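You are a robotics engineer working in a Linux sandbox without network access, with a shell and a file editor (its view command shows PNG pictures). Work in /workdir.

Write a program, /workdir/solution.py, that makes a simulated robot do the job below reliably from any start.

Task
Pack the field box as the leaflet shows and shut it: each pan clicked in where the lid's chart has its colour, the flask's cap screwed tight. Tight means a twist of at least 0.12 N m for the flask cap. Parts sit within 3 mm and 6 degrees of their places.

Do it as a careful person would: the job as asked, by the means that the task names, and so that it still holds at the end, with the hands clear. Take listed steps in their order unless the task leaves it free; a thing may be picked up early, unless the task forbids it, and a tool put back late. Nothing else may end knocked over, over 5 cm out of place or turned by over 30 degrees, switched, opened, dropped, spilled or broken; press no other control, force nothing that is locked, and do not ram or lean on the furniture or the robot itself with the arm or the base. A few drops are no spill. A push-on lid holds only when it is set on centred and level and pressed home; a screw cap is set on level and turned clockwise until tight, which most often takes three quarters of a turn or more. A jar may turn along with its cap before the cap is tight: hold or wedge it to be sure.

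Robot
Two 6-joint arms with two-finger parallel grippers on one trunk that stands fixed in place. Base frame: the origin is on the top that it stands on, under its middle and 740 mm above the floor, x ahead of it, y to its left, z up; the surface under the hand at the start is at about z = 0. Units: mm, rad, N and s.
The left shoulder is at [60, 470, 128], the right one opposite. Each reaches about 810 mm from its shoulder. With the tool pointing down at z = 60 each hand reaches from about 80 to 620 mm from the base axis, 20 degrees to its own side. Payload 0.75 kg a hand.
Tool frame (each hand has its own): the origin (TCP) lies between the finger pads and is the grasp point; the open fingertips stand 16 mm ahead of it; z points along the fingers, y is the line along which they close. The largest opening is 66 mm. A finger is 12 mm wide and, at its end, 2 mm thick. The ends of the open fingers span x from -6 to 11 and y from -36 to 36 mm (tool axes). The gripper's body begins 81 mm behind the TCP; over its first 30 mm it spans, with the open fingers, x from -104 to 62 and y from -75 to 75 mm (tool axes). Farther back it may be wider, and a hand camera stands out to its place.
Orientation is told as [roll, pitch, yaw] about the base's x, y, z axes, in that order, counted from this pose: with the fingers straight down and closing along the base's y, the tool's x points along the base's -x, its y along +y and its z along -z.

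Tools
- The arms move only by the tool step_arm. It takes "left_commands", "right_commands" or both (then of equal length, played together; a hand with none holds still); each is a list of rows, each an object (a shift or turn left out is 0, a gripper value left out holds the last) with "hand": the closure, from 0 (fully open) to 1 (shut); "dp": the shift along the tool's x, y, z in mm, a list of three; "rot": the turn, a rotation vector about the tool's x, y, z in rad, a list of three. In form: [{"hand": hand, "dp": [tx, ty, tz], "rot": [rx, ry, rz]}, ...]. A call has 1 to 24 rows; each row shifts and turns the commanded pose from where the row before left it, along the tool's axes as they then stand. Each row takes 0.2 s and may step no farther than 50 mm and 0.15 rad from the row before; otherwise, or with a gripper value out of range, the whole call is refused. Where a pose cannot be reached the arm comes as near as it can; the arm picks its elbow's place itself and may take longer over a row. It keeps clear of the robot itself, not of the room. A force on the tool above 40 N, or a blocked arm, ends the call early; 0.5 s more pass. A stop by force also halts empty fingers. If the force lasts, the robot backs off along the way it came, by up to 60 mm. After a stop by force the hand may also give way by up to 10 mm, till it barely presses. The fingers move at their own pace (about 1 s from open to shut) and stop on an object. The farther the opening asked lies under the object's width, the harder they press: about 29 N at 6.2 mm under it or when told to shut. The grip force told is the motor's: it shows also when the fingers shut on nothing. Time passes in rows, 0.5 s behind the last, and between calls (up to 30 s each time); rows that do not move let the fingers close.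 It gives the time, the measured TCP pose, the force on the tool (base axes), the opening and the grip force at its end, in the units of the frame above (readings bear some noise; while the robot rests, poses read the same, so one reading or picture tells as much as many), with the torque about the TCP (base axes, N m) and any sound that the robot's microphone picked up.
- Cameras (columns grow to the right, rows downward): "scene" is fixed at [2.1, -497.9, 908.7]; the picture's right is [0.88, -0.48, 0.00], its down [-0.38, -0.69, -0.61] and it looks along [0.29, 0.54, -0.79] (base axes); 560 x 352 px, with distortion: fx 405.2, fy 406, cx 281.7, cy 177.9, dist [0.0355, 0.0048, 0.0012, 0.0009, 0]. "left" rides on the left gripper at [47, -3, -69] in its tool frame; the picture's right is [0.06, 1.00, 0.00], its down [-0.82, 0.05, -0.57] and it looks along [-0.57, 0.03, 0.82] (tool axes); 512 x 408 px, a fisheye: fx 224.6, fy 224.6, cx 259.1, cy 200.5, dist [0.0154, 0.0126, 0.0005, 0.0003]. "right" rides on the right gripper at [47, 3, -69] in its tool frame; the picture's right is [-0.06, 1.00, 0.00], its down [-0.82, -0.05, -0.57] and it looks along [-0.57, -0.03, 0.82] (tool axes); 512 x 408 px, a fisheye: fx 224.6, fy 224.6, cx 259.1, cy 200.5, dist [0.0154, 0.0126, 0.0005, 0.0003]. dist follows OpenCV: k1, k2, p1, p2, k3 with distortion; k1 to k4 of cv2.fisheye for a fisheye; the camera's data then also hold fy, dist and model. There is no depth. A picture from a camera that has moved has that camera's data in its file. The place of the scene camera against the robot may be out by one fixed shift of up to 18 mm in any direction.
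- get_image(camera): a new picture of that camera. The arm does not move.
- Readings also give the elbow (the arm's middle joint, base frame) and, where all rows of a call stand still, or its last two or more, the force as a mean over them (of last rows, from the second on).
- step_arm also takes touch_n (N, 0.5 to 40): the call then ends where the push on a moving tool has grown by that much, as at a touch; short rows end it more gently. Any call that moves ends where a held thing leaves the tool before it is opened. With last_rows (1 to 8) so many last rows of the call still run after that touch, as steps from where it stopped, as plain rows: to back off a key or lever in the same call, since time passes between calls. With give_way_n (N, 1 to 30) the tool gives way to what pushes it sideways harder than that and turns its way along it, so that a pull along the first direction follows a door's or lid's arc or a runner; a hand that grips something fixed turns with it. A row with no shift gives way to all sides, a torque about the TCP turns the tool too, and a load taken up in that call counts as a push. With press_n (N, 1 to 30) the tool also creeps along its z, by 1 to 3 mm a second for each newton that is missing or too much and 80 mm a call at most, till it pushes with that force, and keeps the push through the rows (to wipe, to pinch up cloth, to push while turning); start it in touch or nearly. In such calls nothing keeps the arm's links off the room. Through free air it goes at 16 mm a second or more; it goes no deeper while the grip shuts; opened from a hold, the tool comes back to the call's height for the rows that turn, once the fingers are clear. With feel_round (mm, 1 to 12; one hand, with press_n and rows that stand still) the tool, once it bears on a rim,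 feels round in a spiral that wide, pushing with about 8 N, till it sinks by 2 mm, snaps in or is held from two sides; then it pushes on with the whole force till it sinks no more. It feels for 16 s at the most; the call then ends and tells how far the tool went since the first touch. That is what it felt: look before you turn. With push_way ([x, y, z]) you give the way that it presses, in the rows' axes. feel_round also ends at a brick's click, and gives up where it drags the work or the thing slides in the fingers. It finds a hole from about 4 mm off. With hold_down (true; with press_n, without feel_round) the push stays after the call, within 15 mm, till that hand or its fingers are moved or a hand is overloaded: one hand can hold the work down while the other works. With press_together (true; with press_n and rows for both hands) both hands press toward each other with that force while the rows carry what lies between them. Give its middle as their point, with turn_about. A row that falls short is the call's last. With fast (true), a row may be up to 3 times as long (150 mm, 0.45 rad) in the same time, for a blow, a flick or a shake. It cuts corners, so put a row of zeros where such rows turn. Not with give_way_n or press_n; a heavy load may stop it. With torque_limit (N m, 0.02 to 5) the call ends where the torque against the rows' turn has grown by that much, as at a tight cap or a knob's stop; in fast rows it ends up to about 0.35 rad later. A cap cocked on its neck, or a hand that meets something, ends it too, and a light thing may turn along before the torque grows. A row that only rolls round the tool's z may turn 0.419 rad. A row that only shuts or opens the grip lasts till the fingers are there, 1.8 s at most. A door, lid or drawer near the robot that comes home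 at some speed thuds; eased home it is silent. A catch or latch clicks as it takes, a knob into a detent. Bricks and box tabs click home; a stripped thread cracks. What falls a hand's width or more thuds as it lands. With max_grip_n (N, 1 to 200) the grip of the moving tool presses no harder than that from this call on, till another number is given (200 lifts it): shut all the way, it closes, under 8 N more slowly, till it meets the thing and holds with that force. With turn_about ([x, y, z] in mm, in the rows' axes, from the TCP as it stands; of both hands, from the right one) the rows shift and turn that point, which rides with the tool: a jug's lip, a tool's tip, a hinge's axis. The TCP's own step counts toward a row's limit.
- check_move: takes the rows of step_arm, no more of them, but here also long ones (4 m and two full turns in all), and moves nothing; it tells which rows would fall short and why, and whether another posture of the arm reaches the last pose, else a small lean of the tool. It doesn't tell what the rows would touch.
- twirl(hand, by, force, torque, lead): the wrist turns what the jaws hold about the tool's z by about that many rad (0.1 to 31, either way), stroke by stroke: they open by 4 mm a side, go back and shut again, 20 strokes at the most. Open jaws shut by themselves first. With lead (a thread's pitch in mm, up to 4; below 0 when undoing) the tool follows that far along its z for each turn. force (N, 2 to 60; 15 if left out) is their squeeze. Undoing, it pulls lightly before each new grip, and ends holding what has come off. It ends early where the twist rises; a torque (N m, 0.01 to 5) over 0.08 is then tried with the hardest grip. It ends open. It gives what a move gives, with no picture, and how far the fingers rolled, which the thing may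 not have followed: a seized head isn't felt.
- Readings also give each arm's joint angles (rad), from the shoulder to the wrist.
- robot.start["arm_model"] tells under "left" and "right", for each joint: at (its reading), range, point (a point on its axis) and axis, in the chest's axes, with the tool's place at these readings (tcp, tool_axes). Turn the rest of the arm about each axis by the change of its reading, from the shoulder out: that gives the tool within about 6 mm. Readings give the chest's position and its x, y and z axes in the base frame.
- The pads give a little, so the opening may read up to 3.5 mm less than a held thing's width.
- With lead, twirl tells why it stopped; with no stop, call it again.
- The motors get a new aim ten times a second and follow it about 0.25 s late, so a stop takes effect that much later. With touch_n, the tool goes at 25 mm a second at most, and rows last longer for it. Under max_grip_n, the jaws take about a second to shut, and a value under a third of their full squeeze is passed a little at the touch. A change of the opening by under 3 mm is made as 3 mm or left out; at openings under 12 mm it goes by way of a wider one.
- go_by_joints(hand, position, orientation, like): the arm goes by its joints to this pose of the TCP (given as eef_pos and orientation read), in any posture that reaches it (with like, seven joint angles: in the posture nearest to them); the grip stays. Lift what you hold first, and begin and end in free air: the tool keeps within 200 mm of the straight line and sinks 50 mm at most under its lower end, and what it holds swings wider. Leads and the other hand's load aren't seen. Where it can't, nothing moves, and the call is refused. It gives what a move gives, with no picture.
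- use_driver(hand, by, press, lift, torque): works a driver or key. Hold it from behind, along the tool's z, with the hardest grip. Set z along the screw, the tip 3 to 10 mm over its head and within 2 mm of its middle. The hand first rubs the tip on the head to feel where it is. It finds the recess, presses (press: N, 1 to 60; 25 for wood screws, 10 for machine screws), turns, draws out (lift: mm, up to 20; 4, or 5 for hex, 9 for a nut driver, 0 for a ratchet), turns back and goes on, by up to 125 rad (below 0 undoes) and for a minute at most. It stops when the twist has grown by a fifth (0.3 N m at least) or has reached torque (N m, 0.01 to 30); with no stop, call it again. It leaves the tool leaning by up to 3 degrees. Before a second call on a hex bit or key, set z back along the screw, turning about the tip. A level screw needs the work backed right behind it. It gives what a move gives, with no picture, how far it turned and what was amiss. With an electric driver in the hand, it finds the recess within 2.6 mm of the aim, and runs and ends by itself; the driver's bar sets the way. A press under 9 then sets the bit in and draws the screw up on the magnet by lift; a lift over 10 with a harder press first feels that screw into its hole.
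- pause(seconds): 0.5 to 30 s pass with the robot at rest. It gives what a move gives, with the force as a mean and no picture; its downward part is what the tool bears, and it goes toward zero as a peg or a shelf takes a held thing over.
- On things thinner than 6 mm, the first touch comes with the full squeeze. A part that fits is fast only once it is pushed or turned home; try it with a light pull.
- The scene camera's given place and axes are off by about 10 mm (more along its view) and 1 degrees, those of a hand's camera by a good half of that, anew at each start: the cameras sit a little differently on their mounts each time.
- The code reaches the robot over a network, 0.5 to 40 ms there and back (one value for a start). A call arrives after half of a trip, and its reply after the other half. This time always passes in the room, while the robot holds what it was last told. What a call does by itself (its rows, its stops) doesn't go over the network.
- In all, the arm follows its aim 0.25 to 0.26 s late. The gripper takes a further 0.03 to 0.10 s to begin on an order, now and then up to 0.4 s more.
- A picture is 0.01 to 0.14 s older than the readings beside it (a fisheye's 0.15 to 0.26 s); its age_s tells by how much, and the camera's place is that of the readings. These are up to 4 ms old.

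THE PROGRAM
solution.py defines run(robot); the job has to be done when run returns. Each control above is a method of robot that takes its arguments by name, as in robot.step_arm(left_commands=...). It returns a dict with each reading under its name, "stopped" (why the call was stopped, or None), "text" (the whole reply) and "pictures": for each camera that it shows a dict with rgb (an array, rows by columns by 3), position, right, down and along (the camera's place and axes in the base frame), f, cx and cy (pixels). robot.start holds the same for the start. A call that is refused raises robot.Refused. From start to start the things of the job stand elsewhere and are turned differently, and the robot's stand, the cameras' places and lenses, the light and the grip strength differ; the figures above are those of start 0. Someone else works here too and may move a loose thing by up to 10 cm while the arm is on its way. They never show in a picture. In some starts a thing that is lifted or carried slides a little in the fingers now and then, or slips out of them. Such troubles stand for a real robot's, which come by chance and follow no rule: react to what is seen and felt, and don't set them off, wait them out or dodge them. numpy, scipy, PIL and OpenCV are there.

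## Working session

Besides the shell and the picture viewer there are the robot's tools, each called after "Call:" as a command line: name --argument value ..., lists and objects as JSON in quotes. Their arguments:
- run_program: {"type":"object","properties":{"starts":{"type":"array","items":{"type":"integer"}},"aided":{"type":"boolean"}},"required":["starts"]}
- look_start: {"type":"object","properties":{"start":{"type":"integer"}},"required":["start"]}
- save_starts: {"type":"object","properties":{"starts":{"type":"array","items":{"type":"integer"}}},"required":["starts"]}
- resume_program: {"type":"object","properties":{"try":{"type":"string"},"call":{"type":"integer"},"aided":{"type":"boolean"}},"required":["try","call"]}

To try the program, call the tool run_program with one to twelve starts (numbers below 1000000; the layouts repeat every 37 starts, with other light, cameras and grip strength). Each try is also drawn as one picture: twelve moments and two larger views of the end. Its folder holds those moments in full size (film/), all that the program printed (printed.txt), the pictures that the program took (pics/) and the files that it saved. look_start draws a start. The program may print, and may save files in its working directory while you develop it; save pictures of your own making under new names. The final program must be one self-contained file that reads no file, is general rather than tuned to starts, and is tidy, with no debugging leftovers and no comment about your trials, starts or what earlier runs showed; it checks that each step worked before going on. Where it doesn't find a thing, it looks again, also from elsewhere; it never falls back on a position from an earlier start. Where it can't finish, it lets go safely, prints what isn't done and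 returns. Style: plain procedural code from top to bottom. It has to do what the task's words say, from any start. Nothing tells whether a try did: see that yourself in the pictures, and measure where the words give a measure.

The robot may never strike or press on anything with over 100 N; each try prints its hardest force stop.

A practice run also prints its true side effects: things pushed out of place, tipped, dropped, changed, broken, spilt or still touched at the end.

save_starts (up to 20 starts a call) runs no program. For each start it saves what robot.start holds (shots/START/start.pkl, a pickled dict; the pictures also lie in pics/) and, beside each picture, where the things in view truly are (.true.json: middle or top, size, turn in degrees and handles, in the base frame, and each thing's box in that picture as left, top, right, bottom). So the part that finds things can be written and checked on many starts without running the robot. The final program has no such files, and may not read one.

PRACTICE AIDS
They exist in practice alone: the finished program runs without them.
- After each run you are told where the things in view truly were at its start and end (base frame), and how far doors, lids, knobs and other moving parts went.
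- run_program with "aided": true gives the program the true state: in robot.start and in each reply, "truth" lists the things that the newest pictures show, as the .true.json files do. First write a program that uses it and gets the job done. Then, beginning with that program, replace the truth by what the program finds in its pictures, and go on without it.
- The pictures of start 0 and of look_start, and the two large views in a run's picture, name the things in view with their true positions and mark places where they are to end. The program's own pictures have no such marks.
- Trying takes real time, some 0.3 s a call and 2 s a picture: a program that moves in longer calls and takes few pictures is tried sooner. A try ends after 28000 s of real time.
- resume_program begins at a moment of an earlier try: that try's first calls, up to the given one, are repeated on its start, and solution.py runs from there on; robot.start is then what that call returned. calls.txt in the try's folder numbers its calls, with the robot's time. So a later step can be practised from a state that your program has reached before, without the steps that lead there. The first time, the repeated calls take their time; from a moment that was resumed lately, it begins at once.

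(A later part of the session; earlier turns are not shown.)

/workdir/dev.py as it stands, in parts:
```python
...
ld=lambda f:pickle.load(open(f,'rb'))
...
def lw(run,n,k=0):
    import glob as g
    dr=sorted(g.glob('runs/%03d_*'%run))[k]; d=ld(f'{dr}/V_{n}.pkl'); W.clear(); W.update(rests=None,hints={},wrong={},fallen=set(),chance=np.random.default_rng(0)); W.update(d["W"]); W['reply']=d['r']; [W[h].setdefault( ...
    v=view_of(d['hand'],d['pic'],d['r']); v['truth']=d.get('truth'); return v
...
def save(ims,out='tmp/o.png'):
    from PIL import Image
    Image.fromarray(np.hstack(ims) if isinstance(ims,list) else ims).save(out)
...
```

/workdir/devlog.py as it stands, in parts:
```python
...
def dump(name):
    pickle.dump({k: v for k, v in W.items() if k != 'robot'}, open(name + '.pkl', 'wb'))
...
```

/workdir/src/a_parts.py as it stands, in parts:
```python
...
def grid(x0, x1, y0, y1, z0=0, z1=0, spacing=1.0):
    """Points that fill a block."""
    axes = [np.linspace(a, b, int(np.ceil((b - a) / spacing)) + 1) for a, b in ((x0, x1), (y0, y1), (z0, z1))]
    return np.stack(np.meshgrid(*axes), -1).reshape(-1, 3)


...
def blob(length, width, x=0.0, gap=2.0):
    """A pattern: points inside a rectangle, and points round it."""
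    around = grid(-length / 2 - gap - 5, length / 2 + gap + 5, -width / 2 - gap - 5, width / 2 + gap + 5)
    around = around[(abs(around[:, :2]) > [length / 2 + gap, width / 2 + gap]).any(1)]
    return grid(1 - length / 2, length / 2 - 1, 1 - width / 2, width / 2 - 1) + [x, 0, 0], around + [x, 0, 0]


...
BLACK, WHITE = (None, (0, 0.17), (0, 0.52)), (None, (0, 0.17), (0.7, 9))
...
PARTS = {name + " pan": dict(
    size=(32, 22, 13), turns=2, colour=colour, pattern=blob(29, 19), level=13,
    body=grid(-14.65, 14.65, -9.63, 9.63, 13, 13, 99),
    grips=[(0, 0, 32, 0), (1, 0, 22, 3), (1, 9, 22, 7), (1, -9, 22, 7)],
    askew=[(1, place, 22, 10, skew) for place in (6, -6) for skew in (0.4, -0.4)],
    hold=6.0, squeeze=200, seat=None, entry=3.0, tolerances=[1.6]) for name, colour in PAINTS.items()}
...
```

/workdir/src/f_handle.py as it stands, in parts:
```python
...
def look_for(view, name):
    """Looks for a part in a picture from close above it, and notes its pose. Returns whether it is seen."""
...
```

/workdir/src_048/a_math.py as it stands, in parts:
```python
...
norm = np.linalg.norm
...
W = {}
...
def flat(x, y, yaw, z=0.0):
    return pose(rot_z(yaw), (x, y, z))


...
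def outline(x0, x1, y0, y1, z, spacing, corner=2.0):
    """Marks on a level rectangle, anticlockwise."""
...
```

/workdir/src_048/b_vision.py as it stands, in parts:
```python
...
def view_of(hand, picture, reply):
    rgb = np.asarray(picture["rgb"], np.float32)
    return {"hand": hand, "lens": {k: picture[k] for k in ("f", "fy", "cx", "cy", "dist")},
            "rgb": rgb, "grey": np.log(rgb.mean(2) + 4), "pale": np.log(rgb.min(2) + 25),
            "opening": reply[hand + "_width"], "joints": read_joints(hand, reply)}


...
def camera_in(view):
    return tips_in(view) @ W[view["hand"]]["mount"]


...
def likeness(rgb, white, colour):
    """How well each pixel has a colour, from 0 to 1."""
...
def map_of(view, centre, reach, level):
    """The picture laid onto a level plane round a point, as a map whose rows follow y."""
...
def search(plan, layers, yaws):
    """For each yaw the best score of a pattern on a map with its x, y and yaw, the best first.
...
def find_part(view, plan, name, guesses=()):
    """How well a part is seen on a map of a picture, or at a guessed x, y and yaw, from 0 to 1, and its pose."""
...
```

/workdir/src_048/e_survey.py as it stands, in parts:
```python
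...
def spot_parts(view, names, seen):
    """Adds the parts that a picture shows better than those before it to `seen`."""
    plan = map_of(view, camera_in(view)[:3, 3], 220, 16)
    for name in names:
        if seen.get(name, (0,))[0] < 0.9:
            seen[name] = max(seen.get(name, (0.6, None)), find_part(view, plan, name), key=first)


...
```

```bash
cd /workdir && cat > tmp/bk.py <<'E'
import sys; sys.path.insert(0,'.')
from dev import *
import dev
dev.note=lambda *a:0
dr='runs/052_start42'
N=max(int(f.split('_')[-1][:-4]) for f in glob.glob(dr+'/V_*.pkl'))
tr=None
for n in range(N):
    for t in ld(f'{dr}/V_{n}.pkl')['truth'] or []:
        if 'black' in t['name']: tr=t
    if tr: break
print(tr)
c=np.array(tr['centre'] if tr else [110,210,7.])
rows=[];cnt=0
for n in range(N):
    d=ld(f'{dr}/V_{n}.pkl')
    if d['hand']!='left' or d['W']['left']['held']: continue
    if n>1 and d['r']['time']<650: continue
    v=lw(52,n,0)
    if 'mount' not in W['left']:
        W['left']['mount']=ld(f'{dr}/V_10.pkl')['W']['left']['mount']
    cam=camera_in(v)
    plan=map_of(v,c,45,16)
    if plan['seen'].mean()<0.8: continue
    L=likeness(plan['rgb'],plan['white'],BLACK)
    q,T=find_part(v,plan,'black pan')
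    rgb=plan['rgb'];top=rgb.max(2);sat=1-rgb.min(2)/top;val=top/plan['white']
    print(n,cam[:3,3],'q %.2f'%q,None if T is None else T[:2,3],'white',np.median(plan['white']).round(),'table sat/val',np.median(sat).round(2),np.median(val).round(2),'darkest',sat.flat[val.argmin()].round(2),val.min().round(2))
    ims=[(rgb/np.percentile(rgb,99.9)*255).clip(0,255),np.dstack([L*255]*3),np.dstack([sat*600]*3).clip(0,255)]
    rows.append(np.vstack([cv2.resize(i.astype(np.uint8),None,fx=3,fy=3,interpolation=cv2.INTER_NEAREST) for i in ims]))
    cnt+=1
    if cnt==8: break
save(rows)
E
python3 tmp/bk.py
```

```text
None
92 [402.05 272.26 306.72] q 0.00 None white 102.0 table sat/val 0.13 0.85 darkest 0.17 0.32
96 [357.4  381.14 306.35] q 0.00 None white 107.0 table sat/val 0.13 0.8 darkest 0.22 0.13
104 [336.45 520.68 305.51] q 0.43 [154.06 189.99] white 109.0 table sat/val 0.13 0.81 darkest 0.39 0.15
108 [255.15 526.37 303.45] q 0.40 [148.42 185.02] white 114.0 table sat/val 0.13 0.76 darkest 0.4 0.14
141 [356.98 381.99 307.41] q 0.00 None white 104.0 table sat/val 0.13 0.81 darkest 0.28 0.15
145 [251.69 526.28 309.05] q 0.38 [145.81 197.07] white 107.0 table sat/val 0.13 0.76 darkest 0.4 0.13
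149 [334.18 520.05 308.17] q 0.46 [161.58 185.99] white 112.0 table sat/val 0.13 0.8 darkest 0.32 0.16
171 [357.41 380.38 305.93] q 0.00 None white 101.0 table sat/val 0.13 0.8 darkest 0.23 0.17
```

View /workdir/tmp/o.png

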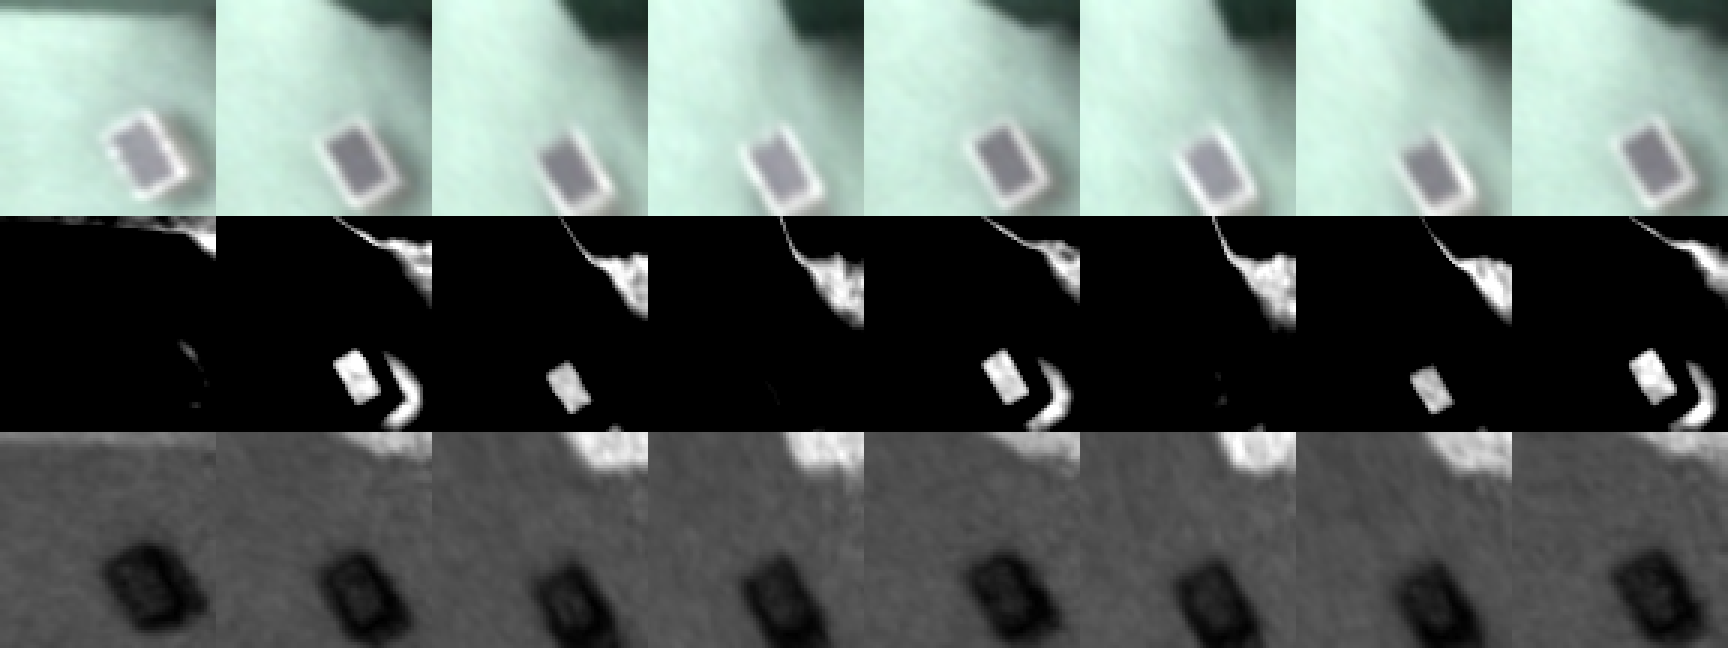

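```bash
cd /workdir && ls -d runs/04[0-8]_* runs/052_* | tr '\n' ' '; cat > tmp/sv.py <<'E'
import sys; sys.path.insert(0,'.')
from dev import *
import dev
dev.note=lambda *a:0
def runs(rs):
    for run in rs:
        for k,dr in enumerate(sorted(glob.glob('runs/%03d_*'%run))):
            if glob.glob(dr+'/V_20.pkl'): yield run,k,dr
def survey_views(run,k,dr):
    n=next(n for n in range(4,40) if ld(f'{dr}/V_{n}.pkl')['W'].get('loose'))
    lw(run,n,k); W['loose']={}; W['wrong']={}
    vs=[]
    for i in range(4):
        d=ld(f'{dr}/V_{i}.pkl'); vs.append(view_of(d['hand'],d['pic'],d['r']))
    return vs
if __name__=='__main__':
  print(' '*14,' '.join(n[:5].rjust(5) for n in PARTS))
  for run,k,dr in runs(map(int,sys.argv[1:])):
    vs=survey_views(run,k,dr); seen={}
    for v in vs: spot_parts(v,PARTS,seen)
    T=seen['black pan'][1]
    print(dr[5:].ljust(14),' '.join('%5.2f'%(seen[n][0] if seen[n][1] is not None else 0) for n in PARTS),None if T is None else T[:2,3].round(),flush=True)
E
(python3 tmp/sv.py 44 45 46 > tmp/s1.txt 2>&1 &  python3 tmp/sv.py 47 48 52 > tmp/s2.txt 2>&1; wait); cat tmp/s1.txt tmp/s2.txt
```

```text
runs/040_start13 runs/040_start2 runs/040_start30 runs/040_start4 runs/041_start2 runs/042_start13 runs/043_start13 runs/044_start17 runs/044_start2 runs/044_start27 runs/044_start4 runs/045_start10 runs/045_start18 runs/045_start23 runs/045_start3 runs/045_start6 runs/045_start8 runs/046_start12 runs/046_start14 runs/046_start18 runs/046_start5 runs/047_start16 runs/047_start19 runs/047_start20 runs/047_start21 runs/047_start22 runs/048_start11 runs/048_start13 runs/048_start26 runs/048_start31 runs/048_start32 runs/052_start42 runs/052_start57 runs/052_start64 runs/052_start65                lemon tange vermi opera mauve azure lagoo leaf  earth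 black flask   cap spong  tube brush erase inser
044_start17     1.00  0.99  0.98  1.00  0.99  0.99  0.98  0.96  0.98  0.95  0.74  1.00  0.97  1.00  0.97  0.97  0.92 [231. 319.]
044_start2      1.00  0.98  0.98  1.00  0.99  0.98  0.98  0.94  0.92  0.97  0.92  0.95  0.96  0.99  0.96  0.91  0.96 [267. 345.]
044_start27     1.00  0.98  0.98  0.94  0.98  1.00  0.99  0.94  0.93  0.97  0.95  1.00  0.81  1.00  0.97  0.94  0.95 [185. 322.]
044_start4      1.00  0.96  0.98  1.00  0.92  0.98  0.98  0.92  0.98  0.85  0.87  1.00  0.79  1.00  0.95  0.97  0.96 [106. 228.]
045_start10     0.99  0.98  0.96  1.00  0.98  0.99  0.96  0.93  0.98  0.63  0.95  0.99  0.90  0.67  0.97  0.95  0.98 [173. 262.]
045_start18     1.00  0.98  0.98  0.98  0.98  0.99  0.96  0.94  0.00  0.96  0.86  1.00  0.76  1.00  0.96  0.98  0.88 [164. 324.]
045_start23     0.98  0.98  0.98  0.95  0.99  0.99  0.98  0.97  0.95  0.99  0.87  1.00  0.90  1.00  0.98  0.97  0.90 [199. 219.]
045_start3      0.89  0.95  0.96  0.94  0.98  0.95  0.98  0.92  0.93  0.72  0.79  0.95  0.78  1.00  0.93  0.94  0.95 [ 95. 219.]
045_start6      1.00  0.98  0.96  1.00  0.99  0.99  0.97  0.93  0.98  0.93  0.89  1.00  0.96  0.96  0.94  0.98  0.88 [216. 232.]
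045_start8      1.00  0.98  0.93  1.00  0.98  0.98  0.97  0.93  0.76  0.68  0.74  0.99  0.77  0.99  0.96  0.97  0.89 [190. 307.]
046_start12     1.00  0.98  0.98  1.00  0.99  0.99  0.97  0.94  0.98  0.65  0.90  1.00  0.93  1.00  0.95  0.98  0.89 [122. 236.]
046_start14     1.00  0.98  0.98  1.00  0.99  0.98  0.97  0.94  0.82  0.98  0.62  0.00  0.90  1.00  0.96  0.94  0.85 [256. 281.]
046_start18     1.00  0.99  0.98  0.98  0.99  0.98  0.96  0.94  0.00  0.96  0.81  1.00  0.69  1.00  0.96  0.98  0.93 [164. 324.]
046_start5      1.00  0.96  0.95  0.95  0.97  0.97  0.97  0.93  0.95  0.91  0.86  1.00  0.95  1.00  0.96  0.94  0.86 [122. 230.]
               lemon tange vermi opera mauve azure lagoo leaf  earth black flask   cap spong  tube brush erase inser
047_start16     1.00  0.99  0.98  1.00  0.99  0.97  0.99  0.96  0.00  0.95  0.91  0.96  0.83  1.00  0.97  0.99  0.92 [157. 377.]
047_start19     1.00  0.96  0.97  1.00  0.99  0.97  0.96  0.91  0.98  0.96  0.96  1.00  0.96  0.99  0.97  0.91  0.95 [218. 257.]
047_start20     1.00  0.98  0.97  1.00  0.98  0.99  0.97  0.95  0.81  0.80  0.75  1.00  0.96  1.00  0.96  0.98  0.88 [148. 329.]
047_start21     1.00  0.99  0.97  1.00  0.99  0.99  0.98  0.97  0.85  0.96  0.86  0.99  0.67  1.00  0.97  0.97  0.91 [246. 320.]
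047_start22     1.00  0.99  0.98  0.99  0.99  0.99  0.98  0.96  0.81  0.96  0.83  0.93  0.93  1.00  0.91  0.91  0.89 [245. 361.]
048_start11     1.00  0.94  0.00  0.98  0.97  0.93  0.98  0.96  0.95  0.94  0.84  1.00  0.85  1.00  0.94  0.91  0.78 [173. 342.]
048_start13     0.90  0.98  0.99  0.90  0.99  0.98  0.99  0.96  0.99  0.99  0.87  1.00  0.94  1.00  0.95  0.94  0.84 [201. 300.]
048_start26     1.00  0.98  0.98  1.00  0.99  0.98  0.99  0.94  0.00  0.98  0.89  0.99  0.82  0.99  0.94  0.98  0.92 [245. 337.]
048_start31     1.00  0.99  0.78  1.00  0.99  0.93  0.98  0.97  0.99  0.88  0.88  1.00  0.82  0.99  0.94  0.97  0.95 [142. 339.]
048_start32     1.00  0.98  0.96  1.00  0.99  0.97  0.97  0.96  0.98  0.97  0.00  1.00  0.82  0.99  0.94  0.91  0.88 [269. 290.]
052_start42     1.00  0.96  0.97  1.00  0.98  0.96  0.97  0.95  0.98  0.00  0.88  0.99  0.86  0.99  0.95  0.88  0.86 None
052_start57     1.00  0.98  0.98  1.00  0.99  0.98  0.98  0.95  0.98  0.97  0.70  0.98  0.96  1.00  0.93  0.98  0.86 [146. 327.]
052_start64     1.00  0.98  0.99  1.00  0.99  0.99  0.99  0.96  0.99  0.96  0.84  1.00  0.81  1.00  0.96  0.91  0.92 [187. 323.]
052_start65     0.00  0.97  0.97  0.96  0.98  0.97  0.97  0.93  0.96  0.65  0.95  0.98  0.97  1.00  0.97  0.92  0.93 [111. 233.]
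```

```bash
cd /workdir && cat > tmp/bk2.py <<'E'
import sys,re; sys.path.insert(0,'.'); sys.path.insert(0,'tmp')
from sv import *
import copy,os
def build():
    out=[]
    for run,k,dr in runs([44,45,46,47,48,52]):
        L=open(dr+'/log.txt').read().split('\n'); last=0; at=None
        for l in L:
            m=re.match(r'\s*[\d.]+ look (\d+)',l)
            if m: last=int(m[1])
            m=re.search(r'seen black pan ([\d.]+)',l)
            if m and float(m[1])>0.75: at=last; break
        if at is None:
            if 'start42' not in dr: continue
            pos=np.array([131.,231]); at=180
        else:
            w=ld(f'{dr}/V_{at+1}.pkl')['W']
            v=lw(run,at,k); look_for(v,'black pan'); pos=W['loose']['black pan'][:2,3]
            n0=next(n for n in range(4,40) if ld(f'{dr}/V_{n}.pkl')['W'].get('loose'))
            T0=ld(f'{dr}/V_{n0}.pkl')['W']['loose'].get('black pan')
        n0=next(n for n in range(4,40) if ld(f'{dr}/V_{n}.pkl')['W'].get('loose'))
        got=[]
        for n in range(at+1):
            d=ld(f'{dr}/V_{n}.pkl')
            if d['W'][d['hand']]['held']: continue
            lw(run,max(n,n0),k); v=view_of(d['hand'],d['pic'],d['r'])
            cam=camera_in(v)
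            p=map_of(v,np.r_[pos,0],20,15)
            vis=p['seen'].mean()>0.95 and norm(cam[:2,3]-pos)<200
            if vis: got.append((run,k,n,n0,pos,'close' if n==at else 'vis'))
            elif n in (2,3,4,5,9) and norm(cam[:2,3]-pos)>250: got.append((run,k,n,n0,pos,'none'))
        vis=[g for g in got if g[-1]=='vis']
        out+=vis[::max(1,len(vis)//6)]+[g for g in got if g[-1]=='close']+[g for g in got if g[-1]=='none'][-2:]
    pickle.dump(out,open('tmp/bkset.pkl','wb'))
def load(run,k,n,n0):
    dr=sorted(glob.glob('runs/%03d_*'%run))[k]; d=ld(f'{dr}/V_{n}.pkl'); lw(run,max(n,n0),k); W['wrong']={}
    return dr,view_of(d['hand'],d['pic'],d['r'])
def test(tag):
    R=[]
    for run,k,n,n0,pos,kind in pickle.load(open('tmp/bkset.pkl','rb')):
        dr,v=load(run,k,n,n0)
        plan=map_of(v,camera_in(v)[:3,3],220,16) if kind!='close' else map_of(v,np.r_[pos,0],51,15)
        q,T=find_part(v,plan,'black pan')
        R.append((dr[5:],n,kind,q,99 if T is None else norm(T[:2,3]-pos),None if T is None else T[:2,3].round()))
    pickle.dump(R,open('tmp/bkres_%s.pkl'%tag,'wb'))
    for kind in ('vis','close','none'):
        r=[x for x in R if x[2]==kind]; hit=np.array([x[3] for x in r if x[4]<15]); bad=np.array([x[3] for x in r if x[4]>=15]+[0])
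        print(tag,kind,len(r),'hits',len(hit),'>.75:',(hit>.75).sum(),'>.9:',(hit>.9).sum(),'| false >.6:',(bad>.6).sum(),'>.75:',(bad>.75).sum(),'max %.2f'%bad.max(),flush=True)
if __name__=='__main__':
    if not os.path.exists('tmp/bkset.pkl'): build()
    p=PARTS['black pan']
    rim=outline(-15.4,15.4,-10.4,10.4,0,1,0)[:,:3]; inner=outline(-12,12,-7,7,0,1,0)[:,:3]
    for tag in sys.argv[1:]:
        if tag=='B': p['trim']=[(None,(rim,inner))]
        if tag=='C': p['trim']=[(None,(rim,inner))]; p['colour']=(None,(0,0.17),(0,0.65)); p['pattern']=(grid(-11.5,11.5,-6.5,6.5),blob(29,19)[1])
        test(tag)
E
time python3 tmp/bk2.py; (python3 tmp/bk2.py A > tmp/s1.txt 2>&1 &  python3 tmp/bk2.py B > tmp/s2.txt 2>&1; wait); cat tmp/s1.txt tmp/s2.txt
```

```text
A vis 129 hits 121 >.75: 110 >.9: 92 | false >.6: 3 >.75: 2 max 0.94
A close 26 hits 26 >.75: 26 >.9: 25 | false >.6: 0 >.75: 0 max 0.00
A none 56 hits 0 >.75: 0 >.9: 0 | false >.6: 9 >.75: 0 max 0.73
B vis 129 hits 122 >.75: 118 >.9: 110 | false >.6: 7 >.75: 6 max 0.98
B close 26 hits 26 >.75: 26 >.9: 26 | false >.6: 0 >.75: 0 max 0.00
B none 56 hits 0 >.75: 0 >.9: 0 | false >.6: 26 >.75: 16 max 0.90
real	1m47.538s
user	1m43.177s
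sys	0m2.296s
```

```bash
cd /workdir && ls && wc -l src/*.py && cat mk.sh fin.sh && cat tmp/bk2.py
```

```text
base0.py
base1.py
dev.py
devlog.py
ed.py
ends
exp1.py
exp2.py
exp3.py
exp4.py
exp5.py
exp6.py
exp7.py
exp8.py
exp9.py
fin.sh
final_050.py
geo.py
kin.py
lg.sh
lib0.py
log.txt
mk.sh
mot.py
motion.pkl
pics
plancheck.py
res.py
runs
sheet.py
shots
sm.sh
solution.py
src
src_036
src_038
src_040
src_044
src_045
src_047
src_048
start0
state.py
tmp
why.py
  297 src/a_math.py
  220 src/a_parts.py
  446 src/b_vision.py
  284 src/c_plan.py
  211 src/d_motion.py
  139 src/e_survey.py
  303 src/f_handle.py
  156 src/g_close.py
  122 src/h_job.py
 2178 total
cat src/[a-h]_*.py devlog.py "$@" > solution.py
# final build: no dev lines, no devlog
cat src/[a-h]_*.py | grep -v '#dev$' > solution.py
import sys,re; sys.path.insert(0,'.'); sys.path.insert(0,'tmp')
from sv import *
import copy,os
def build():
    out=[]
    for run,k,dr in runs([44,45,46,47,48,52]):
        L=open(dr+'/log.txt').read().split('\n'); last=0; at=None
        for l in L:
            m=re.match(r'\s*[\d.]+ look (\d+)',l)
            if m: last=int(m[1])
            m=re.search(r'seen black pan ([\d.]+)',l)
            if m and float(m[1])>0.75: at=last; break
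        if at is None:
            if 'start42' not in dr: continue
            pos=np.array([131.,231]); at=180
        else:
            w=ld(f'{dr}/V_{at+1}.pkl')['W']
            v=lw(run,at,k); look_for(v,'black pan'); pos=W['loose']['black pan'][:2,3]
            n0=next(n for n in range(4,40) if ld(f'{dr}/V_{n}.pkl')['W'].get('loose'))
            T0=ld(f'{dr}/V_{n0}.pkl')['W']['loose'].get('black pan')
        n0=next(n for n in range(4,40) if ld(f'{dr}/V_{n}.pkl')['W'].get('loose'))
        got=[]
        for n in range(at+1):
            d=ld(f'{dr}/V_{n}.pkl')
            if d['W'][d['hand']]['held']: continue
            lw(run,max(n,n0),k); v=view_of(d['hand'],d['pic'],d['r'])
            cam=camera_in(v)
            p=map_of(v,np.r_[pos,0],20,15)
            vis=p['seen'].mean()>0.95 and norm(cam[:2,3]-pos)<200
            if vis: got.append((run,k,n,n0,pos,'close' if n==at else 'vis'))
            elif n in (2,3,4,5,9) and norm(cam[:2,3]-pos)>250: got.append((run,k,n,n0,pos,'none'))
        vis=[g for g in got if g[-1]=='vis']
        out+=vis[::max(1,len(vis)//6)]+[g for g in got if g[-1]=='close']+[g for g in got if g[-1]=='none'][-2:]
    pickle.dump(out,open('tmp/bkset.pkl','wb'))
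def load(run,k,n,n0):
    dr=sorted(glob.glob('runs/%03d_*'%run))[k]; d=ld(f'{dr}/V_{n}.pkl'); lw(run,max(n,n0),k); W['wrong']={}
    return dr,view_of(d['hand'],d['pic'],d['r'])
def test(tag):
    R=[]
    for run,k,n,n0,pos,kind in pickle.load(open('tmp/bkset.pkl','rb')):
        dr,v=load(run,k,n,n0)
        plan=map_of(v,camera_in(v)[:3,3],220,16) if kind!='close' else map_of(v,np.r_[pos,0],51,15)
        q,T=find_part(v,plan,'black pan')
        R.append((dr[5:],n,kind,q,99 if T is None else norm(T[:2,3]-pos),None if T is None else T[:2,3].round()))
    pickle.dump(R,open('tmp/bkres_%s.pkl'%tag,'wb'))
    for kind in ('vis','close','none'):
        r=[x for x in R if x[2]==kind]; hit=np.array([x[3] for x in r if x[4]<15]); bad=np.array([x[3] for x in r if x[4]>=15]+[0])
        print(tag,kind,len(r),'hits',len(hit),'>.75:',(hit>.75).sum(),'>.9:',(hit>.9).sum(),'| false >.6:',(bad>.6).sum(),'>.75:',(bad>.75).sum(),'max %.2f'%bad.max(),flush=True)
if __name__=='__main__':
    if not os.path.exists('tmp/bkset.pkl'): build()
    p=PARTS['black pan']
    rim=outline(-15.4,15.4,-10.4,10.4,0,1,0)[:,:3]; inner=outline(-12,12,-7,7,0,1,0)[:,:3]
    for tag in sys.argv[1:]:
        if tag=='B': p['trim']=[(None,(rim,inner))]
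        if tag=='C': p['trim']=[(None,(rim,inner))]; p['colour']=(None,(0,0.17),(0,0.65)); p['pattern']=(grid(-11.5,11.5,-6.5,6.5),blob(29,19)[1])
        test(tag)
```

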